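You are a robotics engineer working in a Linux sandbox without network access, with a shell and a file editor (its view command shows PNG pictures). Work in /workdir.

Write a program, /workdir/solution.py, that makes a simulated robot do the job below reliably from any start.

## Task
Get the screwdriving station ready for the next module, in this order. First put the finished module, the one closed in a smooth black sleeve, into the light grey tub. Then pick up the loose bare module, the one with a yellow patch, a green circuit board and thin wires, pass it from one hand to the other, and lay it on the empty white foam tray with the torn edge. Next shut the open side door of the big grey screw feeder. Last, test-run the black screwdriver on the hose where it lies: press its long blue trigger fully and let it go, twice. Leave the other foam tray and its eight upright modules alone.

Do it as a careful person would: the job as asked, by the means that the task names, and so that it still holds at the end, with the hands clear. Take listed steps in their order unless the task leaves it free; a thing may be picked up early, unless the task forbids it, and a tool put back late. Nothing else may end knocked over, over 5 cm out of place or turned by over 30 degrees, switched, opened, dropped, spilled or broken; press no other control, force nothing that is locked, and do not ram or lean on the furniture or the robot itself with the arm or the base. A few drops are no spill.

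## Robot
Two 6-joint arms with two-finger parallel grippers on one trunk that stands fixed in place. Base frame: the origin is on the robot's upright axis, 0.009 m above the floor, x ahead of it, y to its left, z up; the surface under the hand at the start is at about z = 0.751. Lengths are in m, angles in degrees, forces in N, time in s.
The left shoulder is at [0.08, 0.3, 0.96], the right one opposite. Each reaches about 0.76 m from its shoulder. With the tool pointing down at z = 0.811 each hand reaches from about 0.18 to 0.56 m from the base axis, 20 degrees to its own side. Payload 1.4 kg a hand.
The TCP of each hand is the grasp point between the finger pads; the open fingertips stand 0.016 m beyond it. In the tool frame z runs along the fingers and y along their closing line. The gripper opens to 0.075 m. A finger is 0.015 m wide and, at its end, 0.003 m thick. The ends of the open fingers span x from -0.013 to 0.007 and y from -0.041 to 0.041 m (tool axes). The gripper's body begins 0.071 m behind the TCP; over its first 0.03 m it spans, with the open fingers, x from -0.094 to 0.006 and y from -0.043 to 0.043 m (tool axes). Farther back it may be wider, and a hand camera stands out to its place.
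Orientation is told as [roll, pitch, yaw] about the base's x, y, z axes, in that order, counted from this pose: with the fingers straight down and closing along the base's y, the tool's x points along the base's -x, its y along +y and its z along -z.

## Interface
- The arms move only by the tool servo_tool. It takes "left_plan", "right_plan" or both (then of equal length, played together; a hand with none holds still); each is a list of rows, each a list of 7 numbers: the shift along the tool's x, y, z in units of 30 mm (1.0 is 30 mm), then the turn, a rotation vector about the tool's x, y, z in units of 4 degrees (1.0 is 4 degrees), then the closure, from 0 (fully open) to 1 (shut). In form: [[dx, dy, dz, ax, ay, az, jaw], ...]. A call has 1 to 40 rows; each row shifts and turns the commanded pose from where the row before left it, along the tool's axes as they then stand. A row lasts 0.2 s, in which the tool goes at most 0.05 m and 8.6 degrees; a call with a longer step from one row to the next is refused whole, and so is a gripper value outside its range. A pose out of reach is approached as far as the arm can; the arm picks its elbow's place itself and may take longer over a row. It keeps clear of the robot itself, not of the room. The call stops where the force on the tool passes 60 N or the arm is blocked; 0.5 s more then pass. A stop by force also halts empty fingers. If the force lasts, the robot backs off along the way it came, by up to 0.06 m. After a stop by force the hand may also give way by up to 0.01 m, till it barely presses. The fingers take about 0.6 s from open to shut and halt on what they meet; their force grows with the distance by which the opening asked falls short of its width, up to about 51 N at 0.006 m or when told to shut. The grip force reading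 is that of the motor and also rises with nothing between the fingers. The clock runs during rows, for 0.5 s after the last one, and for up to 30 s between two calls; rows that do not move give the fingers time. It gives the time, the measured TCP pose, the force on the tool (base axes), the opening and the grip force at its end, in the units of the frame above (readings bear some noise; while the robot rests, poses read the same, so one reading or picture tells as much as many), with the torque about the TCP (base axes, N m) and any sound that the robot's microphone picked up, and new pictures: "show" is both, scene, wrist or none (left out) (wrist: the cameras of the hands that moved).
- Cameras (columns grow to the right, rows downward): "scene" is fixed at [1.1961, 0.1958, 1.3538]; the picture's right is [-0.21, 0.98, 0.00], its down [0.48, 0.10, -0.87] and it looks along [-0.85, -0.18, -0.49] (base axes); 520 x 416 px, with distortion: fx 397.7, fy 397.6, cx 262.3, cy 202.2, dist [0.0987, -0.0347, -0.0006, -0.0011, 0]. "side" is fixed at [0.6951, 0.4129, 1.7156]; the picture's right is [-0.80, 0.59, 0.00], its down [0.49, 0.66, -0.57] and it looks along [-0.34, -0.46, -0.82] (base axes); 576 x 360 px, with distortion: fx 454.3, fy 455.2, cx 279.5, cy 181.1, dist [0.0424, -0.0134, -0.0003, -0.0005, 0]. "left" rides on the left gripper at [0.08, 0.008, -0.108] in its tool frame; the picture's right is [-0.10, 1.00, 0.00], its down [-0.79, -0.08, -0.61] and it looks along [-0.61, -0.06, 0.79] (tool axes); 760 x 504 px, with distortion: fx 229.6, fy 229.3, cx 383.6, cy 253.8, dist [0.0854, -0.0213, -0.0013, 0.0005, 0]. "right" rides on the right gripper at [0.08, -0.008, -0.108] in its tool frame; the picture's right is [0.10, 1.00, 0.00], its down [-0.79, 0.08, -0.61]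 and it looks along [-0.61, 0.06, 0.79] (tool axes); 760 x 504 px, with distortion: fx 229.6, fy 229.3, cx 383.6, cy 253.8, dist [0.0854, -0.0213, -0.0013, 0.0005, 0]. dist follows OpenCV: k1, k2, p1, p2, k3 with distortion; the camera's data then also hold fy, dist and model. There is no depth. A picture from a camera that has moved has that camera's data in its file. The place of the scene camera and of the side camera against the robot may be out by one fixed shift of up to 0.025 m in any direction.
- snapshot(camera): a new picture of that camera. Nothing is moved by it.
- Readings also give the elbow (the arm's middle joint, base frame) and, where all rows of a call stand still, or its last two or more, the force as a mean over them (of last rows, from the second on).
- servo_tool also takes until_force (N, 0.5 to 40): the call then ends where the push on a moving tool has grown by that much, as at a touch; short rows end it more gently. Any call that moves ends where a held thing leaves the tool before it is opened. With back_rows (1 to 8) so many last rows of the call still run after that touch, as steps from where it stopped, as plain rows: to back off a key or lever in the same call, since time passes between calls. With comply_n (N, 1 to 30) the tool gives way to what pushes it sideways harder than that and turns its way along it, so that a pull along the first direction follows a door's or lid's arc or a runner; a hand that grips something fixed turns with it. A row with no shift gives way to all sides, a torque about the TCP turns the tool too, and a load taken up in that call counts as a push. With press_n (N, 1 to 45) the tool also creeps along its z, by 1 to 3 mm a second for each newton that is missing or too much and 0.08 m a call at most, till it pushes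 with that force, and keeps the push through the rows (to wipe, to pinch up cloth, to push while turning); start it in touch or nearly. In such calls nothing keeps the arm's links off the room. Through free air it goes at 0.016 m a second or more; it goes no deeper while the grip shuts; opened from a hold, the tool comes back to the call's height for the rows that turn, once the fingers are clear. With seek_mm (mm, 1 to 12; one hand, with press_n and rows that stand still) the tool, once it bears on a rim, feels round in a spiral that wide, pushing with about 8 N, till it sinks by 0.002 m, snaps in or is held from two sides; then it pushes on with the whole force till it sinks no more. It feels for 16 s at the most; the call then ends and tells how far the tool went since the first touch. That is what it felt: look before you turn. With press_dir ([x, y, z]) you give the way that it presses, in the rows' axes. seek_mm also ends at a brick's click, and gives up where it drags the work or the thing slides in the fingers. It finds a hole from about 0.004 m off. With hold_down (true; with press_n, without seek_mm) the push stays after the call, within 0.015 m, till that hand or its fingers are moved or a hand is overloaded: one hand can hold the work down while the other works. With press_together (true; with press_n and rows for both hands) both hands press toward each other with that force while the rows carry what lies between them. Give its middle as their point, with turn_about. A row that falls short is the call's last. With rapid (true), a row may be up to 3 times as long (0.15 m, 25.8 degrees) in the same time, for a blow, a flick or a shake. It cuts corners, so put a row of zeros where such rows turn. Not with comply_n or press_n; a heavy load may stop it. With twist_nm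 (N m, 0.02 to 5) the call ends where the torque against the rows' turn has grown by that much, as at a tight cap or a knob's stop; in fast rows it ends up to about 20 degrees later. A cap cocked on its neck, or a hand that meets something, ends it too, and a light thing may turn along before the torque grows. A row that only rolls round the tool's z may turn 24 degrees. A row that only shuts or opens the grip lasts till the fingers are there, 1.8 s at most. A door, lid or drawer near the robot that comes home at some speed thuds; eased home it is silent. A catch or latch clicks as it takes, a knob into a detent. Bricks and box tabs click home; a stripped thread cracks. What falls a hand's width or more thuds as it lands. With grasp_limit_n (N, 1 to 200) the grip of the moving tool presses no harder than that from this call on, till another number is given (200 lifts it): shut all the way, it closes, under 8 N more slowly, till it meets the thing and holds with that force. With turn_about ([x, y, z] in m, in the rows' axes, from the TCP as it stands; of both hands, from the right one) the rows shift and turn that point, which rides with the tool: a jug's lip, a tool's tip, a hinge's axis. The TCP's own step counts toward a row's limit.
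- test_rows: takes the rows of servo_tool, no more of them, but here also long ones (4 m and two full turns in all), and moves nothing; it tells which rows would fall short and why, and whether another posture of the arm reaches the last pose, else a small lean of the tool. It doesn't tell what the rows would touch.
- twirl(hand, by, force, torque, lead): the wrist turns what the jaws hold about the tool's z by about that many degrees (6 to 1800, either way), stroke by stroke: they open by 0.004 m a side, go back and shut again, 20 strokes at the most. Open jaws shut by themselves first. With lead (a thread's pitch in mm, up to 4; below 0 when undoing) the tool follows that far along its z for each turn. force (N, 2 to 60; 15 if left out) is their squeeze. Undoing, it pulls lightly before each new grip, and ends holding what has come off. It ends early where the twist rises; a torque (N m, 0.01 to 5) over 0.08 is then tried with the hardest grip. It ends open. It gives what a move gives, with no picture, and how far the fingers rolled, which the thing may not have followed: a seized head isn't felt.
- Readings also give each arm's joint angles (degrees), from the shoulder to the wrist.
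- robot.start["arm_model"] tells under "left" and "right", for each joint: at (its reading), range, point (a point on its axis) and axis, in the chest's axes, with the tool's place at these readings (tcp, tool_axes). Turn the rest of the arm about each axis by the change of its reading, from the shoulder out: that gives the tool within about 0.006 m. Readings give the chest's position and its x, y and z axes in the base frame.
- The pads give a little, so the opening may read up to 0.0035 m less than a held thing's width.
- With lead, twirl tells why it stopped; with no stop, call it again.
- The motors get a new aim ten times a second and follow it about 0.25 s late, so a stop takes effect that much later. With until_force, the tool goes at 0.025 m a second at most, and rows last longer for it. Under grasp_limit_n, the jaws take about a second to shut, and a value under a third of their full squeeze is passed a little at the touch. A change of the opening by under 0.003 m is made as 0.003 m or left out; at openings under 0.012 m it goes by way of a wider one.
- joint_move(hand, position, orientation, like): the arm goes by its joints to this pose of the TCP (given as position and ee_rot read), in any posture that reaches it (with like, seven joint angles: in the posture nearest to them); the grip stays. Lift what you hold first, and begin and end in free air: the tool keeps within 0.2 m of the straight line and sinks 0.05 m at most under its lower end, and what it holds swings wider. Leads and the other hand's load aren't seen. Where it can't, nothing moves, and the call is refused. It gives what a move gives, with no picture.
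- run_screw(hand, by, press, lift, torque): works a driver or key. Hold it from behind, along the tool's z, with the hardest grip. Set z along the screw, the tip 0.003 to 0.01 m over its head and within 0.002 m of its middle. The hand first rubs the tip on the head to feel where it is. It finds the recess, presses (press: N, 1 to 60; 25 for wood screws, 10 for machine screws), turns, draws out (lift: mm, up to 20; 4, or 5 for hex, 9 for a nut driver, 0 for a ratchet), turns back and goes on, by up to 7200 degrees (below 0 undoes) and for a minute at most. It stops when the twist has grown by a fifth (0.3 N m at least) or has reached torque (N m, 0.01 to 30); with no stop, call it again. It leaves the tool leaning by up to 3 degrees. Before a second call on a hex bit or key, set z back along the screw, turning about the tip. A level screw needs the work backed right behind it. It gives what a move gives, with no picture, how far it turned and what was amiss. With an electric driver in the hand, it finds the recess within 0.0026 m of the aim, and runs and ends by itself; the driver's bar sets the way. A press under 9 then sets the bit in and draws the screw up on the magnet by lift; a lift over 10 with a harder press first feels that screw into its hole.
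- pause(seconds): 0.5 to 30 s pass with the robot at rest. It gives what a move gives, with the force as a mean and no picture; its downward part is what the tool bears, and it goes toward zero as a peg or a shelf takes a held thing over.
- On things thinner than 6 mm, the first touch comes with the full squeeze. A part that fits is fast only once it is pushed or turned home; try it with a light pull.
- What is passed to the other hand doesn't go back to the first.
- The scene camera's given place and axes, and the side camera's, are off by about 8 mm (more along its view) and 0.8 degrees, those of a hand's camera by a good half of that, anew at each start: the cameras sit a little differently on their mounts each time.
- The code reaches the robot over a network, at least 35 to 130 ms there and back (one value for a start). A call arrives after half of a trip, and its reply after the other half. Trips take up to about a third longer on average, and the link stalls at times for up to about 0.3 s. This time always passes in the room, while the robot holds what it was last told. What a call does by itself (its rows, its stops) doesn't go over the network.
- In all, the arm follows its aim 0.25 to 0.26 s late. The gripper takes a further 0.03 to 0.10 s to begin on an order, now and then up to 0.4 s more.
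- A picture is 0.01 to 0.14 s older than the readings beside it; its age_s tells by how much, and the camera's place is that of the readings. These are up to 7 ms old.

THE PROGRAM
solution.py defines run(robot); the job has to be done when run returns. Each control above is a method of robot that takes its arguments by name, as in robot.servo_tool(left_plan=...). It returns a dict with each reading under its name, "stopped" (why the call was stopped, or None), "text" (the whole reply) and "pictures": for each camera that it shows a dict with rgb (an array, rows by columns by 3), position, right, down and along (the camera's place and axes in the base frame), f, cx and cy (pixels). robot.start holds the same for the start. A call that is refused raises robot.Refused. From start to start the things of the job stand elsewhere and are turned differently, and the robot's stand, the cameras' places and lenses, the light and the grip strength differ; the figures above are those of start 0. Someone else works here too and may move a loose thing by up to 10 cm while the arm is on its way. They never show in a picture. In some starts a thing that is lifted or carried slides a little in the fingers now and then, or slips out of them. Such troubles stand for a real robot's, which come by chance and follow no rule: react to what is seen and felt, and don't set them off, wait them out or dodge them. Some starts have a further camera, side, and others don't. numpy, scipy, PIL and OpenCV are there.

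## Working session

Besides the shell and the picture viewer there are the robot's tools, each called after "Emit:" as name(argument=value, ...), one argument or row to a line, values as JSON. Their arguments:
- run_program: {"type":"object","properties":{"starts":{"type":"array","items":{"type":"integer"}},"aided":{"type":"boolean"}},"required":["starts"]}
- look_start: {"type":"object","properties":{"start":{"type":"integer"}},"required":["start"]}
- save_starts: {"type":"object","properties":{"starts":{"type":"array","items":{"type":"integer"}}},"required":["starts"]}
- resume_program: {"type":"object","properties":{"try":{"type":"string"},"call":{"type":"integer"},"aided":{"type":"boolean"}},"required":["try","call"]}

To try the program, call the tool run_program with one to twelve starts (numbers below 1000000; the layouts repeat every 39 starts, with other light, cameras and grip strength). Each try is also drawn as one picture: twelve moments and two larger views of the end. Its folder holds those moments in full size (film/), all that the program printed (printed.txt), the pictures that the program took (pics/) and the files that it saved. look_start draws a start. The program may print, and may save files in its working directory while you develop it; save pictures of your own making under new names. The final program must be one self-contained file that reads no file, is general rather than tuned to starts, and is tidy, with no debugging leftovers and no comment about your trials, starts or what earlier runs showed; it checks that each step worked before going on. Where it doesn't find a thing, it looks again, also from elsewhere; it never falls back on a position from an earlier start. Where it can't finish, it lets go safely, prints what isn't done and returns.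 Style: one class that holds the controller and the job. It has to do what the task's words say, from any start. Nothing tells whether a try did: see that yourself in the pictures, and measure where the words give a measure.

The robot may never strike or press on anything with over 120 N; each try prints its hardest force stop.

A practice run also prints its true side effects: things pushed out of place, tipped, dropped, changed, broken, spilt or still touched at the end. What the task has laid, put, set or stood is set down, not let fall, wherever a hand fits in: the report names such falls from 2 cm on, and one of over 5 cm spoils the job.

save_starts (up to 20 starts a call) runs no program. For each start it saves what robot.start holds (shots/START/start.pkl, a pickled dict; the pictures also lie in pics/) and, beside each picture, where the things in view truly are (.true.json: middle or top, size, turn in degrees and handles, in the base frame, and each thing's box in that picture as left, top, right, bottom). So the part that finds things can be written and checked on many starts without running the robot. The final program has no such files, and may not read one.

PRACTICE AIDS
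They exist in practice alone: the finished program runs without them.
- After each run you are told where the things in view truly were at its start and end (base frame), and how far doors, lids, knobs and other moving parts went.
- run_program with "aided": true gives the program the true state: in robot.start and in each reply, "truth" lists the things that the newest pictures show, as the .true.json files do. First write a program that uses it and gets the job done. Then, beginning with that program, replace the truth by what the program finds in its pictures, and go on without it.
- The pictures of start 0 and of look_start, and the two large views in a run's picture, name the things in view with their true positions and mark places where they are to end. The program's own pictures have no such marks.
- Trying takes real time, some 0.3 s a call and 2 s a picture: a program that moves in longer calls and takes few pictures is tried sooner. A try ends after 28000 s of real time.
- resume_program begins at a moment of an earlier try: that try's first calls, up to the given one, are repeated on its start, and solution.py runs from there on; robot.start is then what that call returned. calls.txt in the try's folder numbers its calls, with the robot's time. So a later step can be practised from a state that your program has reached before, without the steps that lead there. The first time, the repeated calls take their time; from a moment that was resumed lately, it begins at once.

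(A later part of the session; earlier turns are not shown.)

Emit:
run_program(
  starts=[435589,218388,614776,543455,731880,234824,177515,189108],
)

```text
start 435589: the program ran to its end; ended at 302 s after 161 calls; force stops 0; side effects: none; picture: runs/049_start435589/film.png
truly, at the start (base frame, m): sleeved module middle [0.417, -0.082, 0.777], turned -53.0 degrees; pass tub middle [0.423, 0.158, 0.787], turned 98.0 degrees; electronics module middle [0.529, 0.026, 0.777], turned -110.0 degrees; torn foam tray middle [0.667, 0.128, 0.775], turned 93.0 degrees; separator door middle [0.702, -0.142, 0.982], turned to 43.6 degrees (shut 0.0, open 110.0); screwdriver trigger middle [0.524, -0.233, 0.811], turned to -0.0 degrees (shut 0.0, open 3.0); screwdriver direction switch middle [0.479, -0.274, 0.808], slid to -0.004 (shut -0.004, open 0.004); auto-feed screwdriver middle [0.559, -0.177, 0.79], turned -133.0 degrees; clear screw tube middle [0.584, -0.221, 0.831]; screwdriver hose bundle middle [0.616, -0.338, 0.776]; round sticker middle [0.612, 0.223, 0.769], turned -13.0 degrees; tape strip middle [0.574, 0.154, 0.769], turned -84.0 degrees; feeder power switch middle [0.678, -0.33, 1.083], turned to 24.0 degrees (shut -24.0, open 24.0); vibration dial middle [0.696, -0.257, 1.077], turned to 0.0 degrees (shut -110.0, open 110.0); screw feeder middle [0.806, -0.29, 0.918], turned -167.0 degrees; counter reset button middle [0.744, -0.309, 1.07], slid to -0.0 (shut 0.0, open 0.002)
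truly, at the end (base frame, m): sleeved module middle [0.428, 0.159, 0.781], turned 10.0 degrees; pass tub middle [0.423, 0.158, 0.787], turned 98.0 degrees; electronics module middle [0.666, 0.12, 0.791], turned -65.0 degrees; torn foam tray middle [0.667, 0.128, 0.775], turned 93.0 degrees; separator door middle [0.696, -0.189, 0.982], turned to -0.0 degrees (shut 0.0, open 110.0); screwdriver trigger middle [0.524, -0.233, 0.811], turned to -0.0 degrees (shut 0.0, open 3.0); screwdriver direction switch middle [0.479, -0.274, 0.808], slid to -0.004 (shut -0.004, open 0.004); module holder middle [0.485, 0.72, 0.783], turned -80.0 degrees
truly, parts that move: separator door turns from 0 (shut) to 110 (open) degrees: 43.6 at the start, -0 to 43.6 on the way, -0 at the end; screwdriver trigger turns from 0 (shut) to 3 (open) degrees: -0 at the start, -0 to 3.4 on the way, -0 at the end; screwdriver direction switch slides from -4 (shut) to 4 (open) mm: -4 at the start, -4 to -4 on the way, -4 at the end; feeder power switch turns from -24 (shut) to 24 (open) degrees: 24 at the start, 24 to 24 on the way, 24 at the end; vibration dial turns from -110 (shut) to 110 (open) degrees: 0 at the start, 0 to 0 on the way, -0 at the end; counter reset button slides from 0 (shut) to 2 (open) mm: -0 at the start, -0 to -0 on the way, -0 at the end; manual feed button slides from 0 (shut) to 2 (open) mm: -0 at the start, -0 to -0 on the way, -0 at the end; change bit button slides from 0 (shut) to 2 (open) mm: -0 at the start, -0 to -0 on the way, -0 at the end
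Setback: the bare module is not where it was.
The job is done.

start 218388: the program ran to its end; ended at 283 s after 139 calls; force stops 0; side effects: none; picture: runs/049_start218388/film.png
truly, at the start (base frame, m): sleeved module middle [0.347, -0.108, 0.776], turned -60.0 degrees; pass tub middle [0.358, 0.245, 0.786], turned -121.0 degrees; electronics module middle [0.262, -0.023, 0.777], turned -93.0 degrees; torn foam tray middle [0.626, -0.049, 0.775], turned -94.0 degrees; separator door middle [0.621, -0.206, 0.982], turned to 40.0 degrees (shut 0.0, open 110.0); screwdriver trigger middle [0.435, -0.271, 0.811], turned to -0.0 degrees (shut 0.0, open 3.0); screwdriver direction switch middle [0.386, -0.307, 0.808], slid to -0.004 (shut -0.004, open 0.004); auto-feed screwdriver middle [0.476, -0.22, 0.79], turned -140.0 degrees; clear screw tube middle [0.496, -0.267, 0.831]; screwdriver hose bundle middle [0.5, -0.383, 0.775]; round sticker middle [0.579, 0.171, 0.768], turned -20.0 degrees; tape strip middle [0.532, 0.107, 0.768], turned -91.0 degrees; feeder power switch middle [0.577, -0.386, 1.083], turned to 24.0 degrees (shut -24.0, open 24.0); vibration dial middle [0.603, -0.316, 1.076], turned to 0.0 degrees (shut -110.0, open 110.0); screw feeder middle [0.708, -0.362, 0.918], turned -174.0 degrees; counter reset button middle [0.645, -0.374, 1.07], slid to -0.0 (shut 0.0, open 0.002)
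truly, at the end (base frame, m): sleeved module middle [0.363, 0.241, 0.781], turned -39.0 degrees; pass tub middle [0.358, 0.245, 0.786], turned -121.0 degrees; electronics module middle [0.64, -0.05, 0.791], turned -64.0 degrees; torn foam tray middle [0.626, -0.049, 0.775], turned -94.0 degrees; separator door middle [0.612, -0.249, 0.982], turned to -0.0 degrees (shut 0.0, open 110.0); screwdriver trigger middle [0.435, -0.271, 0.811], turned to -0.0 degrees (shut 0.0, open 3.0); screwdriver direction switch middle [0.386, -0.307, 0.808], slid to -0.004 (shut -0.004, open 0.004); screwdriver hose bundle middle [0.5, -0.383, 0.775]; clear screw tube middle [0.496, -0.267, 0.831]; feeder power switch middle [0.577, -0.386, 1.083], turned to 24.0 degrees (shut -24.0, open 24.0); auto-feed screwdriver middle [0.476, -0.22, 0.79], turned -140.0 degrees; module holder middle [0.513, 0.68, 0.784], turned -87.0 degrees; vibration dial middle [0.603, -0.316, 1.076], turned to -0.0 degrees (shut -110.0, open 110.0)
truly, parts that move: separator door turns from 0 (shut) to 110 (open) degrees: 40 at the start, -0 to 40 on the way, -0 at the end; screwdriver trigger turns from 0 (shut) to 3 (open) degrees: -0 at the start, -0 to 3.4 on the way, -0 at the end; screwdriver direction switch slides from -4 (shut) to 4 (open) mm: -4 at the start, -4 to -4 on the way, -4 at the end; feeder power switch turns from -24 (shut) to 24 (open) degrees: 24 at the start, 24 to 24 on the way, 24 at the end; vibration dial turns from -110 (shut) to 110 (open) degrees: 0 at the start, 0 to 0 on the way, -0 at the end; counter reset button slides from 0 (shut) to 2 (open) mm: -0 at the start, -0 to -0 on the way, -0 at the end; manual feed button slides from 0 (shut) to 2 (open) mm: -0 at the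 start, -0 to -0 on the way, -0 at the end; change bit button slides from 0 (shut) to 2 (open) mm: -0 at the start, -0 to -0 on the way, -0 at the end
The job is done.

start 614776: the program ran to its end; ended at 355 s after 180 calls; force stops 0; side effects: none; picture: runs/049_start614776/film.png
truly, at the start (base frame, m): sleeved module middle [0.357, 0.093, 0.762], turned -62.0 degrees; pass tub middle [0.474, 0.246, 0.769], turned 66.0 degrees; electronics module middle [0.365, 0.322, 0.762], turned 71.0 degrees; torn foam tray middle [0.761, 0.174, 0.76], turned 125.0 degrees; separator door middle [0.629, -0.008, 0.967], turned to 42.2 degrees (shut 0.0, open 110.0); screwdriver trigger middle [0.441, -0.071, 0.796], turned to -0.0 degrees (shut 0.0, open 3.0); tape strip middle [0.545, 0.305, 0.753], turned -92.0 degrees; screwdriver hose bundle middle [0.518, -0.194, 0.76]; screwdriver direction switch middle [0.39, -0.106, 0.793], slid to -0.004 (shut -0.004, open 0.004); round sticker middle [0.593, 0.368, 0.753], turned -22.0 degrees; clear screw tube middle [0.502, -0.068, 0.816]; feeder power switch middle [0.58, -0.189, 1.068], turned to 24.0 degrees (shut -24.0, open 24.0); auto-feed screwdriver middle [0.483, -0.021, 0.775], turned -142.0 degrees; counter reset button middle [0.648, -0.178, 1.055], slid to -0.0 (shut 0.0, open 0.002); screw feeder middle [0.712, -0.167, 0.903], turned -175.0 degrees; vibration dial middle [0.608, -0.119, 1.061], turned to 0.0 degrees (shut -110.0, open 110.0)
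truly, at the end (base frame, m): sleeved module middle [0.471, 0.247, 0.765], turned -19.0 degrees; pass tub middle [0.474, 0.246, 0.769], turned 66.0 degrees; electronics module middle [0.763, 0.175, 0.776], turned -16.0 degrees; torn foam tray middle [0.761, 0.174, 0.76], turned 125.0 degrees; separator door middle [0.618, -0.052, 0.967], turned to 0.0 degrees (shut 0.0, open 110.0); screwdriver trigger middle [0.441, -0.071, 0.796], turned to -0.0 degrees (shut 0.0, open 3.0); tape strip middle [0.545, 0.305, 0.753], turned -92.0 degrees; screwdriver direction switch middle [0.39, -0.106, 0.793], slid to -0.004 (shut -0.004, open 0.004)
truly, parts that move: separator door turns from 0 (shut) to 110 (open) degrees: 42.2 at the start, 0 to 42.2 on the way, 0 at the end; screwdriver trigger turns from 0 (shut) to 3 (open) degrees: -0 at the start, -0 to 3.4 on the way, -0 at the end; screwdriver direction switch slides from -4 (shut) to 4 (open) mm: -4 at the start, -4 to -4 on the way, -4 at the end; feeder power switch turns from -24 (shut) to 24 (open) degrees: 24 at the start, 24 to 24 on the way, 24 at the end; counter reset button slides from 0 (shut) to 2 (open) mm: -0 at the start, -0 to -0 on the way, -0 at the end; vibration dial turns from -110 (shut) to 110 (open) degrees: 0 at the start, 0 to 0 on the way, -0 at the end; manual feed button slides from 0 (shut) to 2 (open) mm: -0 at the start, -0 to -0 on the way, -0 at the end; change bit button slides from 0 (shut) to 2 (open) mm: -0 at the start, -0 to -0 on the way, -0 at the end
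The job is done.

start 543455: the program ran to its end; ended at 321 s after 159 calls; force stops 0; side effects: none; picture: runs/049_start543455/film.png
truly, at the start (base frame, m): sleeved module middle [0.506, -0.057, 0.766], turned -20.0 degrees; pass tub middle [0.491, 0.076, 0.774], turned -55.0 degrees; electronics module middle [0.378, -0.037, 0.766], turned -9.0 degrees; torn foam tray middle [0.68, 0.282, 0.764], turned -41.0 degrees; separator door middle [0.779, 0.036, 0.971], turned to 33.0 degrees (shut 0.0, open 110.0); screwdriver trigger middle [0.677, -0.126, 0.8], turned to -0.0 degrees (shut 0.0, open 3.0); round sticker middle [0.503, 0.305, 0.758], turned 20.0 degrees; tape strip middle [0.508, 0.226, 0.758], turned -51.0 degrees; screwdriver direction switch middle [0.662, -0.185, 0.797], slid to -0.004 (shut -0.004, open 0.004); auto-feed screwdriver middle [0.676, -0.06, 0.779], turned -100.0 degrees; clear screw tube middle [0.721, -0.083, 0.82]; reject tub middle [0.368, 0.701, 0.774], turned -46.0 degrees; screwdriver hose bundle middle [0.799, -0.168, 0.765]
truly, at the end (base frame, m): sleeved module middle [0.493, 0.075, 0.77], turned 40.0 degrees; pass tub middle [0.491, 0.076, 0.774], turned -55.0 degrees; electronics module middle [0.69, 0.294, 0.78], turned -18.0 degrees; torn foam tray middle [0.68, 0.282, 0.764], turned -41.0 degrees; separator door middle [0.798, 0.005, 0.971], turned to -0.0 degrees (shut 0.0, open 110.0); screwdriver trigger middle [0.677, -0.126, 0.8], turned to -0.0 degrees (shut 0.0, open 3.0); module holder middle [0.125, 0.652, 0.772], turned -47.0 degrees; reject tub middle [0.368, 0.701, 0.774], turned -46.0 degrees; round sticker middle [0.503, 0.305, 0.758], turned 20.0 degrees; tape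 strip middle [0.508, 0.226, 0.758], turned -51.0 degrees
truly, parts that move: separator door turns from 0 (shut) to 110 (open) degrees: 33 at the start, -0 to 33 on the way, -0 at the end; screwdriver trigger turns from 0 (shut) to 3 (open) degrees: -0 at the start, -0 to 3.4 on the way, -0 at the end; screwdriver direction switch slides from -4 (shut) to 4 (open) mm: -4 at the start, -4 to -4 on the way, -4 at the end; tester power switch turns from -24 (shut) to 24 (open) degrees: -24 at the start, -24 to -24 on the way, -24 at the end; manual feed button slides from 0 (shut) to 2 (open) mm: -0 at the start, -0 to -0 on the way, -0 at the end; change bit button slides from 0 (shut) to 2 (open) mm: -0 at the start, -0 to -0 on the way, -0 at the end; vibration dial turns from -110 (shut) to 110 (open) degrees: 0 at the start, 0 to 0 on the way, -0 at the end; hopper lid turns from 0 (shut) to 108 (open) degrees: -0 at the start, -0 to -0 on the way, -0 at the end
The job is done.

start 731880: the program ran to its end; ended at 303 s after 151 calls; force stops 0; side effects: none; picture: runs/049_start731880/film.png
truly, at the start (base frame, m): sleeved module middle [0.437, -0.017, 0.767], turned -61.0 degrees; pass tub middle [0.479, 0.243, 0.777], turned 100.0 degrees; electronics module middle [0.32, 0.088, 0.768], turned -147.0 degrees; torn foam tray middle [0.675, 0.124, 0.766], turned -58.0 degrees; separator door middle [0.705, -0.126, 0.973], turned to 33.0 degrees (shut 0.0, open 110.0); screwdriver trigger middle [0.522, -0.181, 0.801], turned to -0.0 degrees (shut 0.0, open 3.0); screwdriver direction switch middle [0.472, -0.216, 0.799], slid to -0.004 (shut -0.004, open 0.004); clear screw tube middle [0.583, -0.178, 0.822]; screwdriver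 hose bundle middle [0.597, -0.294, 0.766]; auto-feed screwdriver middle [0.564, -0.131, 0.781], turned -141.0 degrees; tape strip middle [0.624, 0.196, 0.759], turned -92.0 degrees; round sticker middle [0.672, 0.259, 0.759], turned -21.0 degrees; feeder power switch middle [0.661, -0.298, 1.074], turned to 24.0 degrees (shut -24.0, open 24.0); vibration dial middle [0.689, -0.228, 1.067], turned to 0.0 degrees (shut -110.0, open 110.0); counter reset button middle [0.73, -0.287, 1.061], slid to -0.0 (shut 0.0, open 0.002); screw feeder middle [0.793, -0.276, 0.909], turned -175.0 degrees
truly, at the end (base frame, m): sleeved module middle [0.477, 0.24, 0.772], turned 10.0 degrees; pass tub middle [0.479, 0.243, 0.777], turned 100.0 degrees; electronics module middle [0.691, 0.138, 0.782], turned -25.0 degrees; torn foam tray middle [0.675, 0.124, 0.766], turned -58.0 degrees; separator door middle [0.699, -0.161, 0.973], turned to -0.0 degrees (shut 0.0, open 110.0); screwdriver trigger middle [0.522, -0.181, 0.801], turned to -0.0 degrees (shut 0.0, open 3.0); screwdriver direction switch middle [0.472, -0.216, 0.799], slid to -0.004 (shut -0.004, open 0.004)
truly, parts that move: separator door turns from 0 (shut) to 110 (open) degrees: 33 at the start, -0 to 33 on the way, -0 at the end; screwdriver trigger turns from 0 (shut) to 3 (open) degrees: -0 at the start, -0 to 3.4 on the way, -0 at the end; screwdriver direction switch slides from -4 (shut) to 4 (open) mm: -4 at the start, -4 to -4 on the way, -4 at the end; feeder power switch turns from -24 (shut) to 24 (open) degrees: 24 at the start, 24 to 24 on the way, 24 at the end; vibration dial turns from -110 (shut) to 110 (open) degrees: 0 at the start, 0 to 0 on the way, 0 at the end; counter reset button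 slides from 0 (shut) to 2 (open) mm: -0 at the start, -0 to -0 on the way, -0 at the end; manual feed button slides from 0 (shut) to 2 (open) mm: -0 at the start, -0 to -0 on the way, -0 at the end; change bit button slides from 0 (shut) to 2 (open) mm: -0 at the start, -0 to -0 on the way, -0 at the end
The job is done.

start 234824: the program ran to its end; ended at 343 s after 176 calls; force stops 0; side effects: none; picture: runs/049_start234824/film.png
truly, at the start (base frame, m): sleeved module middle [0.394, -0.175, 0.77], turned -60.0 degrees; pass tub middle [0.559, 0.185, 0.779], turned 3.0 degrees; electronics module middle [0.333, 0.064, 0.771], turned 2.0 degrees; torn foam tray middle [0.656, -0.048, 0.769], turned -10.0 degrees; separator door middle [0.668, -0.272, 0.976], turned to 40.0 degrees (shut 0.0, open 110.0); screwdriver trigger middle [0.483, -0.338, 0.805], turned to -0.0 degrees (shut 0.0, open 3.0); screwdriver direction switch middle [0.434, -0.374, 0.802], slid to -0.004 (shut -0.004, open 0.004); auto-feed screwdriver middle [0.524, -0.287, 0.784], turned -140.0 degrees; clear screw tube middle [0.544, -0.333, 0.825]; screwdriver hose bundle middle [0.556, -0.449, 0.769]; round sticker middle [0.624, 0.105, 0.762], turned -20.0 degrees; vibration dial middle [0.651, -0.382, 1.07], turned to 0.0 degrees (shut -110.0, open 110.0); feeder power switch middle [0.625, -0.452, 1.077], turned to 24.0 degrees (shut -24.0, open 24.0); tape strip middle [0.577, 0.041, 0.762], turned -91.0 degrees; screw feeder middle [0.757, -0.427, 0.912], turned -173.0 degrees; module holder middle [0.554, 0.613, 0.778], turned -87.0 degrees
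truly, at the end (base frame, m): sleeved module middle [0.559, 0.194, 0.774], turned -79.0 degrees; pass tub middle [0.559, 0.185, 0.779], turned 3.0 degrees; electronics module middle [0.657, -0.032, 0.785], turned 9.0 degrees; torn foam tray middle [0.656, -0.048, 0.769], turned -10.0 degrees; separator door middle [0.659, -0.314, 0.976], turned to -0.0 degrees (shut 0.0, open 110.0); screwdriver trigger middle [0.483, -0.338, 0.805], turned to -0.0 degrees (shut 0.0, open 3.0); screwdriver direction switch middle [0.434, -0.374, 0.802], slid to -0.004 (shut -0.004, open 0.004); clear screw tube middle [0.544, -0.333, 0.825]; auto-feed screwdriver middle [0.524, -0.287, 0.784], turned -140.0 degrees; screwdriver hose bundle middle [0.557, -0.449, 0.769]; module holder middle [0.554, 0.613, 0.778], turned -87.0 degrees; feeder power switch middle [0.625, -0.452, 1.077], turned to 24.0 degrees (shut -24.0, open 24.0)
truly, parts that move: separator door turns from 0 (shut) to 110 (open) degrees: 40 at the start, -0 to 40 on the way, -0 at the end; screwdriver trigger turns from 0 (shut) to 3 (open) degrees: -0 at the start, -0 to 3.4 on the way, -0 at the end; screwdriver direction switch slides from -4 (shut) to 4 (open) mm: -4 at the start, -4 to -4 on the way, -4 at the end; vibration dial turns from -110 (shut) to 110 (open) degrees: 0 at the start, 0 to 0 on the way, -0 at the end; feeder power switch turns from -24 (shut) to 24 (open) degrees: 24 at the start, 24 to 24 on the way, 24 at the end; counter reset button slides from 0 (shut) to 2 (open) mm: -0 at the start, -0 to -0 on the way, -0 at the end; manual feed button slides from 0 (shut) to 2 (open) mm: -0 at the start, -0 to -0 on the way, -0 at the end; change bit button slides from 0 (shut) to 2 (open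) mm: -0 at the start, -0 to -0 on the way, -0 at the end
The job is done.

start 177515: the program ran to its end; ended at 270 s after 136 calls; force stops 0; side effects: none; picture: runs/049_start177515/film.png
truly, at the start (base frame, m): sleeved module middle [0.361, -0.068, 0.763], turned -59.0 degrees; pass tub middle [0.464, 0.275, 0.771], turned 92.0 degrees; electronics module middle [0.428, 0.141, 0.763], turned -45.0 degrees; torn foam tray middle [0.692, 0.097, 0.761], turned -69.0 degrees; separator door middle [0.641, -0.153, 0.968], turned to 48.1 degrees (shut 0.0, open 110.0); screwdriver trigger middle [0.452, -0.228, 0.797], turned to -0.0 degrees (shut 0.0, open 3.0); screwdriver direction switch middle [0.403, -0.265, 0.794], slid to -0.004 (shut -0.004, open 0.004); auto-feed screwdriver middle [0.492, -0.177, 0.776], turned -139.0 degrees; clear screw tube middle [0.513, -0.223, 0.817]; tape strip middle [0.541, 0.151, 0.754], turned -90.0 degrees; round sticker middle [0.587, 0.216, 0.754], turned -19.0 degrees; screwdriver hose bundle middle [0.541, -0.335, 0.762]; feeder power switch middle [0.595, -0.341, 1.069], turned to 24.0 degrees (shut -24.0, open 24.0); vibration dial middle [0.62, -0.27, 1.062], turned to 0.0 degrees (shut -110.0, open 110.0); counter reset button middle [0.663, -0.327, 1.056], slid to -0.0 (shut 0.0, open 0.002); screw feeder middle [0.726, -0.314, 0.904], turned -173.0 degrees
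truly, at the end (base frame, m): sleeved module middle [0.459, 0.274, 0.767], turned 1.0 degrees; pass tub middle [0.464, 0.275, 0.771], turned 92.0 degrees; electronics module middle [0.7, 0.095, 0.777], turned -53.0 degrees; torn foam tray middle [0.692, 0.097, 0.761], turned -69.0 degrees; separator door middle [0.628, -0.203, 0.968], turned to -0.0 degrees (shut 0.0, open 110.0); screwdriver trigger middle [0.452, -0.228, 0.797], turned to -0.0 degrees (shut 0.0, open 3.0); screwdriver direction switch middle [0.403, -0.265, 0.794], slid to -0.004 (shut -0.004, open 0.004); screwdriver hose bundle middle [0.541, -0.335, 0.762]; feeder power switch middle [0.595, -0.341, 1.069], turned to 24.0 degrees (shut -24.0, open 24.0); clear screw tube middle [0.513, -0.223, 0.817]; auto-feed screwdriver middle [0.492, -0.177, 0.776], turned -139.0 degrees; module holder middle [0.512, 0.724, 0.769], turned -86.0 degrees
truly, parts that move: separator door turns from 0 (shut) to 110 (open) degrees: 48.1 at the start, -0 to 48.1 on the way, -0 at the end; screwdriver trigger turns from 0 (shut) to 3 (open) degrees: -0 at the start, -0 to 3.4 on the way, -0 at the end; screwdriver direction switch slides from -4 (shut) to 4 (open) mm: -4 at the start, -4 to -4 on the way, -4 at the end; feeder power switch turns from -24 (shut) to 24 (open) degrees: 24 at the start, 24 to 24 on the way, 24 at the end; vibration dial turns from -110 (shut) to 110 (open) degrees: 0 at the start, 0 to 0 on the way, 0 at the end; counter reset button slides from 0 (shut) to 2 (open) mm: -0 at the start, -0 to -0 on the way, -0 at the end; manual feed button slides from 0 (shut) to 2 (open) mm: -0 at the start, -0 to -0 on the way, -0 at the end; change bit button slides from 0 (shut) to 2 (open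) mm: -0 at the start, -0 to -0 on the way, -0 at the end
The job is done.

start 189108: the program ran to its end; ended at 272 s after 135 calls; force stops 0; side effects: none; picture: runs/049_start189108/film.png
truly, at the start (base frame, m): sleeved module middle [0.384, -0.076, 0.776], turned -57.0 degrees; pass tub middle [0.53, 0.167, 0.785], turned -109.0 degrees; electronics module middle [0.367, 0.063, 0.777], turned 153.0 degrees; torn foam tray middle [0.658, 0.001, 0.775], turned -90.0 degrees; separator door middle [0.664, -0.157, 0.982], turned to 40.0 degrees (shut 0.0, open 110.0); screwdriver trigger middle [0.482, -0.233, 0.811], turned to -0.0 degrees (shut 0.0, open 3.0); screwdriver direction switch middle [0.435, -0.272, 0.808], slid to -0.004 (shut -0.004, open 0.004); clear screw tube middle [0.543, -0.225, 0.831]; auto-feed screwdriver middle [0.52, -0.18, 0.79], turned -137.0 degrees; screwdriver hose bundle middle [0.566, -0.337, 0.775]; round sticker middle [0.598, 0.217, 0.768], turned -17.0 degrees; feeder power switch middle [0.63, -0.34, 1.083], turned to 24.0 degrees (shut -24.0, open 24.0); vibration dial middle [0.652, -0.268, 1.076], turned to 0.0 degrees (shut -110.0, open 110.0); screw feeder middle [0.76, -0.307, 0.918], turned -170.0 degrees; counter reset button middle [0.697, -0.323, 1.07], slid to -0.0 (shut 0.0, open 0.002); manual feed button middle [0.775, -0.177, 0.826], slid to -0.0 (shut 0.0, open 0.002)
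truly, at the end (base frame, m): sleeved module middle [0.532, 0.169, 0.78], turned -10.0 degrees; pass tub middle [0.53, 0.167, 0.785], turned -109.0 degrees; electronics module middle [0.667, 0.012, 0.791], turned 22.0 degrees; torn foam tray middle [0.658, 0.001, 0.775], turned -90.0 degrees; separator door middle [0.657, -0.2, 0.982], turned to -0.0 degrees (shut 0.0, open 110.0); screwdriver trigger middle [0.482, -0.233, 0.811], turned to -0.0 degrees (shut 0.0, open 3.0); screwdriver direction switch middle [0.435, -0.272, 0.808], slid to -0.004 (shut -0.004, open 0.004); screwdriver hose bundle middle [0.566, -0.337, 0.775]; module holder middle [0.5, 0.721, 0.784], turned -84.0 degrees; clear screw tube middle [0.543, -0.225, 0.831]; auto-feed screwdriver middle [0.52, -0.18, 0.79], turned -137.0 degrees; feeder power switch middle [0.63, -0.34, 1.083], turned to 24.0 degrees (shut -24.0, open 24.0)
truly, parts that move: separator door turns from 0 (shut) to 110 (open) degrees: 40 at the start, -0 to 40 on the way, -0 at the end; screwdriver trigger turns from 0 (shut) to 3 (open) degrees: -0 at the start, -0 to 3.4 on the way, -0 at the end; screwdriver direction switch slides from -4 (shut) to 4 (open) mm: -4 at the start, -4 to -4 on the way, -4 at the end; feeder power switch turns from -24 (shut) to 24 (open) degrees: 24 at the start, 24 to 24 on the way, 24 at the end; vibration dial turns from -110 (shut) to 110 (open) degrees: 0 at the start, 0 to 0 on the way, -0 at the end; counter reset button slides from 0 (shut) to 2 (open) mm: -0 at the start, -0 to -0 on the way, -0 at the end; manual feed button slides from 0 (shut) to 2 (open) mm: -0 at the start, -0 to -0 on the way, -0 at the end; change bit button slides from 0 (shut) to 2 (open) mm: -0 at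 the start, -0 to -0 on the way, -0 at the end
The job is done.
```

Emit:
run_program(
  starts=[826122,648620,858342,553178,598554,891890,512819,474904],
)

```text
start 826122: the program ran to its end; ended at 281 s after 138 calls; force stops 0; side effects: none; picture: runs/050_start826122/film.png
truly, at the start (base frame, m): sleeved module middle [0.335, -0.152, 0.773], turned -58.0 degrees; pass tub middle [0.495, 0.119, 0.782], turned -96.0 degrees; electronics module middle [0.333, -0.017, 0.773], turned -154.0 degrees; torn foam tray middle [0.684, 0.038, 0.771], turned -58.0 degrees; separator door middle [0.61, -0.243, 0.978], turned to 33.0 degrees (shut 0.0, open 110.0); screwdriver trigger middle [0.431, -0.31, 0.807], turned to -0.0 degrees (shut 0.0, open 3.0); screwdriver direction switch middle [0.383, -0.348, 0.804], slid to -0.004 (shut -0.004, open 0.004); auto-feed screwdriver middle [0.469, -0.257, 0.786], turned -138.0 degrees; clear screw tube middle [0.492, -0.302, 0.827]; round sticker middle [0.552, 0.139, 0.764], turned -18.0 degrees; screwdriver hose bundle middle [0.514, -0.426, 0.772]; tape strip middle [0.509, 0.073, 0.764], turned -88.0 degrees; vibration dial middle [0.601, -0.346, 1.072], turned to 0.0 degrees (shut -110.0, open 110.0); feeder power switch middle [0.578, -0.418, 1.079], turned to 24.0 degrees (shut -24.0, open 24.0); module holder middle [0.461, 0.644, 0.78], turned -85.0 degrees; reject tub middle [0.684, 0.535, 0.782], turned -84.0 degrees
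truly, at the end (base frame, m): sleeved module middle [0.493, 0.118, 0.777], turned -10.0 degrees; pass tub middle [0.495, 0.12, 0.782], turned -96.0 degrees; electronics module middle [0.697, 0.044, 0.787], turned -42.0 degrees; torn foam tray middle [0.684, 0.038, 0.771], turned -58.0 degrees; separator door middle [0.606, -0.278, 0.978], turned to -0.0 degrees (shut 0.0, open 110.0); screwdriver trigger middle [0.431, -0.31, 0.807], turned to -0.0 degrees (shut 0.0, open 3.0); screwdriver direction switch middle [0.383, -0.348, 0.804], slid to -0.004 (shut -0.004, open 0.004); clear screw tube middle [0.492, -0.303, 0.827]; screwdriver hose bundle middle [0.514, -0.426, 0.772]; auto-feed screwdriver middle [0.469, -0.257, 0.786], turned -138.0 degrees; feeder power switch middle [0.578, -0.418, 1.079], turned to 24.0 degrees (shut -24.0, open 24.0); vibration dial middle [0.601, -0.346, 1.072], turned to 0.0 degrees (shut -110.0, open 110.0); counter reset button middle [0.645, -0.402, 1.066], slid to -0.0 (shut 0.0, open 0.002)
truly, parts that move: separator door turns from 0 (shut) to 110 (open) degrees: 33 at the start, -0 to 33 on the way, -0 at the end; screwdriver trigger turns from 0 (shut) to 3 (open) degrees: -0 at the start, -0 to 3.4 on the way, -0 at the end; screwdriver direction switch slides from -4 (shut) to 4 (open) mm: -4 at the start, -4 to -4 on the way, -4 at the end; vibration dial turns from -110 (shut) to 110 (open) degrees: 0 at the start, 0 to 0 on the way, 0 at the end; feeder power switch turns from -24 (shut) to 24 (open) degrees: 24 at the start, 24 to 24 on the way, 24 at the end; manual feed button slides from 0 (shut) to 2 (open) mm: -0 at the start, -0 to -0 on the way, -0 at the end; counter reset button slides from 0 (shut) to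 2 (open) mm: -0 at the start, -0 to -0 on the way, -0 at the end; change bit button slides from 0 (shut) to 2 (open) mm: -0 at the start, -0 to -0 on the way, -0 at the end
The job is done.

start 648620: the program ran to its end; ended at 377 s after 191 calls; force stops 0; side effects: none; picture: runs/050_start648620/film.png
truly, at the start (base frame, m): sleeved module middle [0.451, 0.128, 0.777], turned -22.0 degrees; pass tub middle [0.445, 0.386, 0.786], turned -31.0 degrees; electronics module middle [0.488, 0.237, 0.777], turned 32.0 degrees; torn foam tray middle [0.668, 0.49, 0.775], turned -5.0 degrees; separator door middle [0.726, 0.227, 0.982], turned to 44.6 degrees (shut 0.0, open 110.0); screwdriver trigger middle [0.621, 0.055, 0.811], turned to -0.0 degrees (shut 0.0, open 3.0); round sticker middle [0.458, 0.49, 0.769], turned 18.0 degrees; auto-feed screwdriver middle [0.622, 0.121, 0.79], turned -102.0 degrees; clear screw tube middle [0.666, 0.096, 0.831]; screwdriver direction switch middle [0.605, -0.004, 0.808], slid to -0.004 (shut -0.004, open 0.004); manual feed button middle [0.829, 0.269, 0.826], slid to -0.0 (shut 0.0, open 0.002); change bit button middle [0.827, 0.268, 0.8], slid to -0.0 (shut 0.0, open 0.002)
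truly, at the end (base frame, m): sleeved module middle [0.447, 0.387, 0.781], turned 60.0 degrees; pass tub middle [0.448, 0.385, 0.786], turned -32.0 degrees; electronics module middle [0.665, 0.505, 0.791], turned 15.0 degrees; torn foam tray middle [0.668, 0.49, 0.775], turned -5.0 degrees; separator door middle [0.745, 0.183, 0.982], turned to 0.0 degrees (shut 0.0, open 110.0); screwdriver trigger middle [0.621, 0.055, 0.811], turned to -0.0 degrees (shut 0.0, open 3.0); round sticker middle [0.458, 0.49, 0.769], turned 18.0 degrees; module holder middle [0.089, 0.847, 0.784], turned -49.0 degrees
truly, parts that move: separator door turns from 0 (shut) to 110 (open) degrees: 44.6 at the start, 0 to 44.6 on the way, 0 at the end; screwdriver trigger turns from 0 (shut) to 3 (open) degrees: -0 at the start, -0 to 3 on the way, -0 at the end; screwdriver direction switch slides from -4 (shut) to 4 (open) mm: -4 at the start, -4 to -4 on the way, -4 at the end; manual feed button slides from 0 (shut) to 2 (open) mm: -0 at the start, -0 to -0 on the way, -0 at the end; change bit button slides from 0 (shut) to 2 (open) mm: -0 at the start, -0 to -0 on the way, -0 at the end; vibration dial turns from -110 (shut) to 110 (open) degrees: 0 at the start, 0 to 0 on the way, -0 at the end; hopper lid turns from 0 (shut) to 108 (open) degrees: -0 at the start, -0 to -0 on the way, -0 at the end; feeder power switch turns from -24 (shut) to 24 (open) degrees: 24 at the start, 24 to 24 on the way, 24 at the end
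The job is done.

start 858342: the program ran to its end; ended at 290 s after 152 calls; force stops 0; side effects: none; picture: runs/050_start858342/film.png
truly, at the start (base frame, m): sleeved module middle [0.348, -0.153, 0.76], turned -64.0 degrees; pass tub middle [0.464, -0.019, 0.768], turned 79.0 degrees; electronics module middle [0.262, -0.036, 0.761], turned -94.0 degrees; torn foam tray middle [0.628, -0.009, 0.759], turned -76.0 degrees; separator door middle [0.612, -0.271, 0.966], turned to 35.9 degrees (shut 0.0, open 110.0); screwdriver trigger middle [0.426, -0.32, 0.794], turned to -0.0 degrees (shut 0.0, open 3.0); auto-feed screwdriver middle [0.47, -0.272, 0.774], turned -144.0 degrees; clear screw tube middle [0.487, -0.32, 0.815]; screwdriver hose bundle middle [0.499, -0.435, 0.759]; round sticker middle [0.595, 0.112, 0.752], turned -24.0 degrees; tape strip middle [0.545, 0.051, 0.752], turned -94.0 degrees; vibration dial middle [0.59, -0.375, 1.06], turned to 0.0 degrees (shut -110.0, open 110.0); feeder power switch middle [0.56, -0.444, 1.067], turned to 24.0 degrees (shut -24.0, open 24.0); module holder middle [0.56, 0.624, 0.767], turned -91.0 degrees; counter reset button middle [0.628, -0.435, 1.053], slid to -0.0 (shut 0.0, open 0.002); screw feeder middle [0.693, -0.428, 0.902], turned -177.0 degrees
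truly, at the end (base frame, m): sleeved module middle [0.463, -0.02, 0.764], turned -20.0 degrees; pass tub middle [0.464, -0.019, 0.768], turned 79.0 degrees; electronics module middle [0.637, -0.007, 0.775], turned -53.0 degrees; torn foam tray middle [0.628, -0.009, 0.759], turned -76.0 degrees; separator door middle [0.603, -0.308, 0.966], turned to -0.0 degrees (shut 0.0, open 110.0); screwdriver trigger middle [0.426, -0.32, 0.794], turned to -0.0 degrees (shut 0.0, open 3.0); screwdriver direction switch middle [0.374, -0.353, 0.792], slid to -0.004 (shut -0.004, open 0.004); clear screw tube middle [0.487, -0.32, 0.815]; screwdriver hose bundle middle [0.499, -0.435, 0.759]; auto-feed screwdriver middle [0.47, -0.272, 0.774], turned -144.0 degrees; feeder power switch middle [0.56, -0.444, 1.067], turned to 24.0 degrees (shut -24.0, open 24.0); vibration dial middle [0.59, -0.375, 1.06], turned to 0.0 degrees (shut -110.0, open 110.0); counter reset button middle [0.628, -0.435, 1.053], slid to -0.0 (shut 0.0, open 0.002); module holder middle [0.56, 0.624, 0.767], turned -91.0 degrees
truly, parts that move: separator door turns from 0 (shut) to 110 (open) degrees: 35.9 at the start, -0 to 35.9 on the way, -0 at the end; screwdriver trigger turns from 0 (shut) to 3 (open) degrees: -0 at the start, -0 to 3.4 on the way, -0 at the end; vibration dial turns from -110 (shut) to 110 (open) degrees: 0 at the start, 0 to 0 on the way, 0 at the end; feeder power switch turns from -24 (shut) to 24 (open) degrees: 24 at the start, 24 to 24 on the way, 24 at the end; counter reset button slides from 0 (shut) to 2 (open) mm: -0 at the start, -0 to -0 on the way, -0 at the end; manual feed button slides from 0 (shut) to 2 (open) mm: -0 at the start, -0 to -0 on the way, -0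 at the end; screwdriver direction switch slides from -4 (shut) to 4 (open) mm: -4 at the start, -4 to -4 on the way, -4 at the end; change bit button slides from 0 (shut) to 2 (open) mm: -0 at the start, -0 to -0 on the way, -0 at the end
The job is done.

start 553178: the program ran to its end; ended at 351 s after 169 calls; force stops 0; side effects: none; picture: runs/050_start553178/film.png
truly, at the start (base frame, m): sleeved module middle [0.483, -0.072, 0.777], turned -20.0 degrees; pass tub middle [0.293, 0.131, 0.786], turned 162.0 degrees; electronics module middle [0.343, -0.021, 0.777], turned 115.0 degrees; torn foam tray middle [0.539, 0.148, 0.776], turned 20.0 degrees; separator door middle [0.754, 0.037, 0.983], turned to 45.6 degrees (shut 0.0, open 110.0); screwdriver trigger middle [0.655, -0.139, 0.811], turned to -0.0 degrees (shut 0.0, open 3.0); round sticker middle [0.477, 0.29, 0.769], turned 20.0 degrees; tape strip middle [0.483, 0.211, 0.769], turned -50.0 degrees; screwdriver direction switch middle [0.641, -0.198, 0.808], slid to -0.004 (shut -0.004, open 0.004); auto-feed screwdriver middle [0.654, -0.073, 0.79], turned -100.0 degrees; clear screw tube middle [0.699, -0.096, 0.831]; screwdriver hose bundle middle [0.767, -0.184, 0.776]; reject tub middle [0.339, 0.684, 0.786], turned -46.0 degrees
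truly, at the end (base frame, m): sleeved module middle [0.293, 0.136, 0.781], turned 81.0 degrees; pass tub middle [0.293, 0.131, 0.786], turned 162.0 degrees; electronics module middle [0.535, 0.158, 0.792], turned 38.0 degrees; torn foam tray middle [0.539, 0.149, 0.776], turned 20.0 degrees; separator door middle [0.775, -0.007, 0.983], turned to 0.0 degrees (shut 0.0, open 110.0); screwdriver trigger middle [0.655, -0.139, 0.811], turned to -0.0 degrees (shut 0.0, open 3.0); module holder middle [0.096, 0.634, 0.784], turned -47.0 degrees; reject tub middle [0.339, 0.684, 0.786], turned -46.0 degrees; round sticker middle [0.477, 0.29, 0.769], turned 20.0 degrees; module tester middle [0.188, 0.842, 0.811], turned -50.0 degrees; tape strip middle [0.483, 0.211, 0.769], turned -50.0 degrees
truly, parts that move: separator door turns from 0 (shut) to 110 (open) degrees: 45.6 at the start, 0 to 45.6 on the way, 0 at the end; screwdriver trigger turns from 0 (shut) to 3 (open) degrees: -0 at the start, -0 to 3.4 on the way, -0 at the end; screwdriver direction switch slides from -4 (shut) to 4 (open) mm: -4 at the start, -4 to -4 on the way, -4 at the end; tester power switch turns from -24 (shut) to 24 (open) degrees: -24 at the start, -24 to -24 on the way, -24 at the end; test button slides from 0 (shut) to 2 (open) mm: -0 at the start, -0 to -0 on the way, -0 at the end; bench lamp switch turns from -24 (shut) to 24 (open) degrees: 24 at the start, 24 to 24 on the way, 24 at the end; tester lid turns from 0 (shut) to 105 (open) degrees: 105 at the start, 105 to 105 on the way, 105 at the end; vibration dial turns from -110 (shut) to 110 (open) degrees: 0 at the start, 0 to 0 on the way, -0 at the end
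The job is done.

start 598554: the program ran to its end; ended at 338 s after 179 calls; force stops 0; side effects: none; picture: runs/050_start598554/film.png
truly, at the start (base frame, m): sleeved module middle [0.42, -0.07, 0.777], turned -55.0 degrees; pass tub middle [0.445, 0.313, 0.787], turned -68.0 degrees; electronics module middle [0.262, 0.078, 0.778], turned -165.0 degrees; torn foam tray middle [0.745, 0.139, 0.776], turned 91.0 degrees; separator door middle [0.7, -0.145, 0.983], turned to 36.9 degrees (shut 0.0, open 110.0); screwdriver trigger middle [0.523, -0.224, 0.811], turned to -0.0 degrees (shut 0.0, open 3.0); screwdriver direction switch middle [0.477, -0.264, 0.809], slid to -0.004 (shut -0.004, open 0.004); auto-feed screwdriver middle [0.559, -0.169, 0.791], turned -135.0 degrees; clear screw tube middle [0.584, -0.214, 0.832]; screwdriver hose bundle middle [0.591, -0.331, 0.776]; tape strip middle [0.583, 0.162, 0.769], turned -85.0 degrees; round sticker middle [0.623, 0.23, 0.769], turned -15.0 degrees; feeder power switch middle [0.675, -0.325, 1.084], turned to 24.0 degrees (shut -24.0, open 24.0); vibration dial middle [0.695, -0.252, 1.077], turned to 0.0 degrees (shut -110.0, open 110.0); screw feeder middle [0.804, -0.288, 0.919], turned -168.0 degrees; counter reset button middle [0.741, -0.306, 1.071], slid to -0.0 (shut 0.0, open 0.002)
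truly, at the end (base frame, m): sleeved module middle [0.446, 0.315, 0.781], turned 20.0 degrees; pass tub middle [0.445, 0.313, 0.787], turned -68.0 degrees; electronics module middle [0.746, 0.132, 0.792], turned -21.0 degrees; torn foam tray middle [0.745, 0.139, 0.776], turned 91.0 degrees; separator door middle [0.697, -0.184, 0.983], turned to -0.0 degrees (shut 0.0, open 110.0); screwdriver trigger middle [0.523, -0.224, 0.811], turned to -0.0 degrees (shut 0.0, open 3.0); screwdriver direction switch middle [0.477, -0.264, 0.809], slid to -0.004 (shut -0.004, open 0.004); module holder middle [0.509, 0.73, 0.784], turned -82.0 degrees
truly, parts that move: separator door turns from 0 (shut) to 110 (open) degrees: 36.9 at the start, -0 to 36.9 on the way, -0 at the end; screwdriver trigger turns from 0 (shut) to 3 (open) degrees: -0 at the start, -0 to 3.4 on the way, -0 at the end; screwdriver direction switch slides from -4 (shut) to 4 (open) mm: -4 at the start, -4 to -4 on the way, -4 at the end; feeder power switch turns from -24 (shut) to 24 (open) degrees: 24 at the start, 24 to 24 on the way, 24 at the end; vibration dial turns from -110 (shut) to 110 (open) degrees: 0 at the start, 0 to 0 on the way, -0 at the end; counter reset button slides from 0 (shut) to 2 (open) mm: -0 at the start, -0 to -0 on the way, -0 at the end; manual feed button slides from 0 (shut) to 2 (open) mm: -0 at the start, -0 to -0 on the way, -0 at the end; change bit button slides from 0 (shut) to 2 (open) mm: -0 at the start, -0 to -0 on the way, -0 at the end
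The job is done.

start 891890: the program ran to its end; ended at 305 s after 155 calls; force stops 0; side effects: none; picture: runs/050_start891890/film.png
truly, at the start (base frame, m): sleeved module middle [0.369, -0.101, 0.775], turned -54.0 degrees; pass tub middle [0.34, 0.196, 0.784], turned -55.0 degrees; electronics module middle [0.326, 0.027, 0.775], turned 86.0 degrees; torn foam tray middle [0.69, 0.077, 0.774], turned -157.0 degrees; separator door middle [0.65, -0.174, 0.981], turned to 33.9 degrees (shut 0.0, open 110.0); screwdriver trigger middle [0.475, -0.253, 0.809], turned to -0.0 degrees (shut 0.0, open 3.0); screwdriver direction switch middle [0.43, -0.294, 0.806], slid to -0.004 (shut -0.004, open 0.004); clear screw tube middle [0.535, -0.242, 0.83]; auto-feed screwdriver middle [0.51, -0.198, 0.788], turned -134.0 degrees; screwdriver hose bundle middle [0.563, -0.349, 0.774]; round sticker middle [0.567, 0.202, 0.767], turned -14.0 degrees; tape strip middle [0.528, 0.134, 0.767], turned -84.0 degrees; feeder power switch middle [0.629, -0.351, 1.081], turned to 24.0 degrees (shut -24.0, open 24.0); vibration dial middle [0.647, -0.278, 1.075], turned to 0.0 degrees (shut -110.0, open 110.0); screw feeder middle [0.757, -0.312, 0.917], turned -167.0 degrees; counter reset button middle [0.695, -0.331, 1.068], slid to -0.0 (shut 0.0, open 0.002)
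truly, at the end (base frame, m): sleeved module middle [0.333, 0.197, 0.779], turned 30.0 degrees; pass tub middle [0.34, 0.196, 0.784], turned -55.0 degrees; electronics module middle [0.688, 0.076, 0.789], turned 39.0 degrees; torn foam tray middle [0.691, 0.077, 0.774], turned -157.0 degrees; separator door middle [0.648, -0.21, 0.981], turned to 0.0 degrees (shut 0.0, open 110.0); screwdriver trigger middle [0.475, -0.253, 0.809], turned to -0.0 degrees (shut 0.0, open 3.0); screwdriver direction switch middle [0.43, -0.294, 0.807], slid to -0.004 (shut -0.004, open 0.004); module holder middle [0.443, 0.701, 0.783], turned -81.0 degrees; clear screw tube middle [0.535, -0.242, 0.83]; screwdriver hose bundle middle [0.563, -0.349, 0.774]; auto-feed screwdriver middle [0.51, -0.198, 0.788], turned -134.0 degrees; feeder power switch middle [0.629, -0.351, 1.081], turned to 24.0 degrees (shut -24.0, open 24.0)
truly, parts that move: separator door turns from 0 (shut) to 110 (open) degrees: 33.9 at the start, 0 to 33.9 on the way, 0 at the end; screwdriver trigger turns from 0 (shut) to 3 (open) degrees: -0 at the start, -0 to 3.4 on the way, -0 at the end; screwdriver direction switch slides from -4 (shut) to 4 (open) mm: -4 at the start, -4 to -4 on the way, -4 at the end; feeder power switch turns from -24 (shut) to 24 (open) degrees: 24 at the start, 24 to 24 on the way, 24 at the end; vibration dial turns from -110 (shut) to 110 (open) degrees: 0 at the start, 0 to 0 on the way, -0 at the end; counter reset button slides from 0 (shut) to 2 (open) mm: -0 at the start, -0 to -0 on the way, -0 at the end; manual feed button slides from 0 (shut) to 2 (open) mm: -0 at the start, -0 to -0 on the way, -0 at the end; change bit button slides from 0 (shut) to 2 (open) mm: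 -0 at the start, -0 to -0 on the way, -0 at the end
The job is done.

start 512819: the program ran to its end; ended at 273 s after 135 calls; force stops 0; side effects: none; picture: runs/050_start512819/film.png
truly, at the start (base frame, m): sleeved module middle [0.347, -0.113, 0.775], turned -58.0 degrees; pass tub middle [0.381, 0.233, 0.783], turned 33.0 degrees; electronics module middle [0.448, 0.013, 0.775], turned -167.0 degrees; torn foam tray middle [0.684, 0.06, 0.773], turned 73.0 degrees; separator door middle [0.627, -0.195, 0.98], turned to 43.7 degrees (shut 0.0, open 110.0); screwdriver trigger middle [0.443, -0.272, 0.809], turned to -0.0 degrees (shut 0.0, open 3.0); screwdriver direction switch middle [0.395, -0.31, 0.806], slid to -0.004 (shut -0.004, open 0.004); auto-feed screwdriver middle [0.482, -0.219, 0.788], turned -138.0 degrees; clear screw tube middle [0.504, -0.265, 0.829]; round sticker middle [0.565, 0.176, 0.767], turned -18.0 degrees; tape strip middle [0.521, 0.11, 0.767], turned -88.0 degrees; screwdriver hose bundle middle [0.53, -0.381, 0.774]; feeder power switch middle [0.59, -0.381, 1.081], turned to 24.0 degrees (shut -24.0, open 24.0); vibration dial middle [0.613, -0.309, 1.075], turned to 0.0 degrees (shut -110.0, open 110.0); screw feeder middle [0.72, -0.35, 0.916], turned -171.0 degrees; counter reset button middle [0.657, -0.365, 1.068], slid to -0.0 (shut 0.0, open 0.002)
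truly, at the end (base frame, m): sleeved module middle [0.38, 0.23, 0.779], turned -59.0 degrees; pass tub middle [0.381, 0.233, 0.783], turned 33.0 degrees; electronics module middle [0.681, 0.069, 0.789], turned -6.0 degrees; torn foam tray middle [0.684, 0.06, 0.773], turned 73.0 degrees; separator door middle [0.618, -0.241, 0.98], turned to -0.0 degrees (shut 0.0, open 110.0); screwdriver trigger middle [0.443, -0.272, 0.809], turned to -0.0 degrees (shut 0.0, open 3.0); screwdriver direction switch middle [0.395, -0.31, 0.806], slid to -0.004 (shut -0.004, open 0.004); module holder middle [0.474, 0.681, 0.783], turned -85.0 degrees; clear screw tube middle [0.504, -0.265, 0.829]; screwdriver hose bundle middle [0.53, -0.381, 0.774]; auto-feed screwdriver middle [0.482, -0.219, 0.788], turned -138.0 degrees; feeder power switch middle [0.59, -0.381, 1.081], turned to 24.0 degrees (shut -24.0, open 24.0); vibration dial middle [0.613, -0.309, 1.075], turned to -0.0 degrees (shut -110.0, open 110.0)
truly, parts that move: separator door turns from 0 (shut) to 110 (open) degrees: 43.7 at the start, -0 to 43.7 on the way, -0 at the end; screwdriver trigger turns from 0 (shut) to 3 (open) degrees: -0 at the start, -0 to 3.4 on the way, -0 at the end; screwdriver direction switch slides from -4 (shut) to 4 (open) mm: -4 at the start, -4 to -4 on the way, -4 at the end; feeder power switch turns from -24 (shut) to 24 (open) degrees: 24 at the start, 24 to 24 on the way, 24 at the end; vibration dial turns from -110 (shut) to 110 (open) degrees: 0 at the start, 0 to 0 on the way, -0 at the end; counter reset button slides from 0 (shut) to 2 (open) mm: -0 at the start, -0 to -0 on the way, -0 at the end; manual feed button slides from 0 (shut) to 2 (open) mm: -0 at the start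, -0 to -0 on the way, -0 at the end; change bit button slides from 0 (shut) to 2 (open) mm: -0 at the start, -0 to -0 on the way, -0 at the end
The job is done.

start 474904: the program ran to its end; ended at 359 s after 183 calls; force stops 0; side effects: none; picture: runs/050_start474904/film.png
truly, at the start (base frame, m): sleeved module middle [0.339, -0.131, 0.775], turned -66.0 degrees; pass tub middle [0.397, 0.166, 0.783], turned 99.0 degrees; electronics module middle [0.336, 0.046, 0.775], turned 109.0 degrees; torn foam tray middle [0.619, 0.021, 0.773], turned 151.0 degrees; separator door middle [0.599, -0.26, 0.98], turned to 36.6 degrees (shut 0.0, open 110.0); screwdriver trigger middle [0.41, -0.302, 0.809], turned to -0.0 degrees (shut 0.0, open 3.0); screwdriver direction switch middle [0.357, -0.333, 0.806], slid to -0.004 (shut -0.004, open 0.004); auto-feed screwdriver middle [0.456, -0.256, 0.788], turned -146.0 degrees; clear screw tube middle [0.471, -0.304, 0.829]; screwdriver hose bundle middle [0.463, -0.429, 0.774]; round sticker middle [0.597, 0.123, 0.766], turned -26.0 degrees; tape strip middle [0.544, 0.064, 0.766], turned -97.0 degrees; feeder power switch middle [0.539, -0.431, 1.081], turned to 24.0 degrees (shut -24.0, open 24.0); vibration dial middle [0.572, -0.364, 1.074], turned to 0.0 degrees (shut -110.0, open 110.0); screw feeder middle [0.672, -0.421, 0.916], turned -180.0 degrees; counter reset button middle [0.607, -0.426, 1.068], slid to -0.0 (shut 0.0, open 0.002)
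truly, at the end (base frame, m): sleeved module middle [0.394, 0.17, 0.778], turned 12.0 degrees; pass tub middle [0.397, 0.166, 0.783], turned 99.0 degrees; electronics module middle [0.621, 0.018, 0.789], turned -12.0 degrees; torn foam tray middle [0.619, 0.021, 0.773], turned 151.0 degrees; separator door middle [0.587, -0.298, 0.98], turned to 0.0 degrees (shut 0.0, open 110.0); screwdriver trigger middle [0.409, -0.302, 0.809], turned to -0.0 degrees (shut 0.0, open 3.0); screwdriver direction switch middle [0.357, -0.333, 0.806], slid to -0.004 (shut -0.004, open 0.004); screwdriver hose bundle middle [0.463, -0.429, 0.774]; feeder power switch middle [0.539, -0.431, 1.081], turned to 24.0 degrees (shut -24.0, open 24.0); clear screw tube middle [0.471, -0.304, 0.829]; auto-feed screwdriver middle [0.456, -0.256, 0.788], turned -146.0 degrees; vibration dial middle [0.572, -0.364, 1.074], turned to -0.0 degrees (shut -110.0, open 110.0); counter reset button middle [0.607, -0.426, 1.068], slid to -0.0 (shut 0.0, open 0.002)
truly, parts that move: separator door turns from 0 (shut) to 110 (open) degrees: 36.6 at the start, 0 to 36.6 on the way, 0 at the end; screwdriver trigger turns from 0 (shut) to 3 (open) degrees: -0 at the start, -0 to 3.4 on the way, -0 at the end; screwdriver direction switch slides from -4 (shut) to 4 (open) mm: -4 at the start, -4 to -4 on the way, -4 at the end; feeder power switch turns from -24 (shut) to 24 (open) degrees: 24 at the start, 24 to 24 on the way, 24 at the end; vibration dial turns from -110 (shut) to 110 (open) degrees: 0 at the start, 0 to 0 on the way, -0 at the end; counter reset button slides from 0 (shut) to 2 (open) mm: -0 at the start, -0 to -0 on the way, -0 at the end; manual feed button slides from 0 (shut) to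 2 (open) mm: -0 at the start, -0 to -0 on the way, -0 at the end; change bit button slides from 0 (shut) to 2 (open) mm: -0 at the start, -0 to -0 on the way, -0 at the end
Setback: the sleeved module is not where it was.
The job is done.
```

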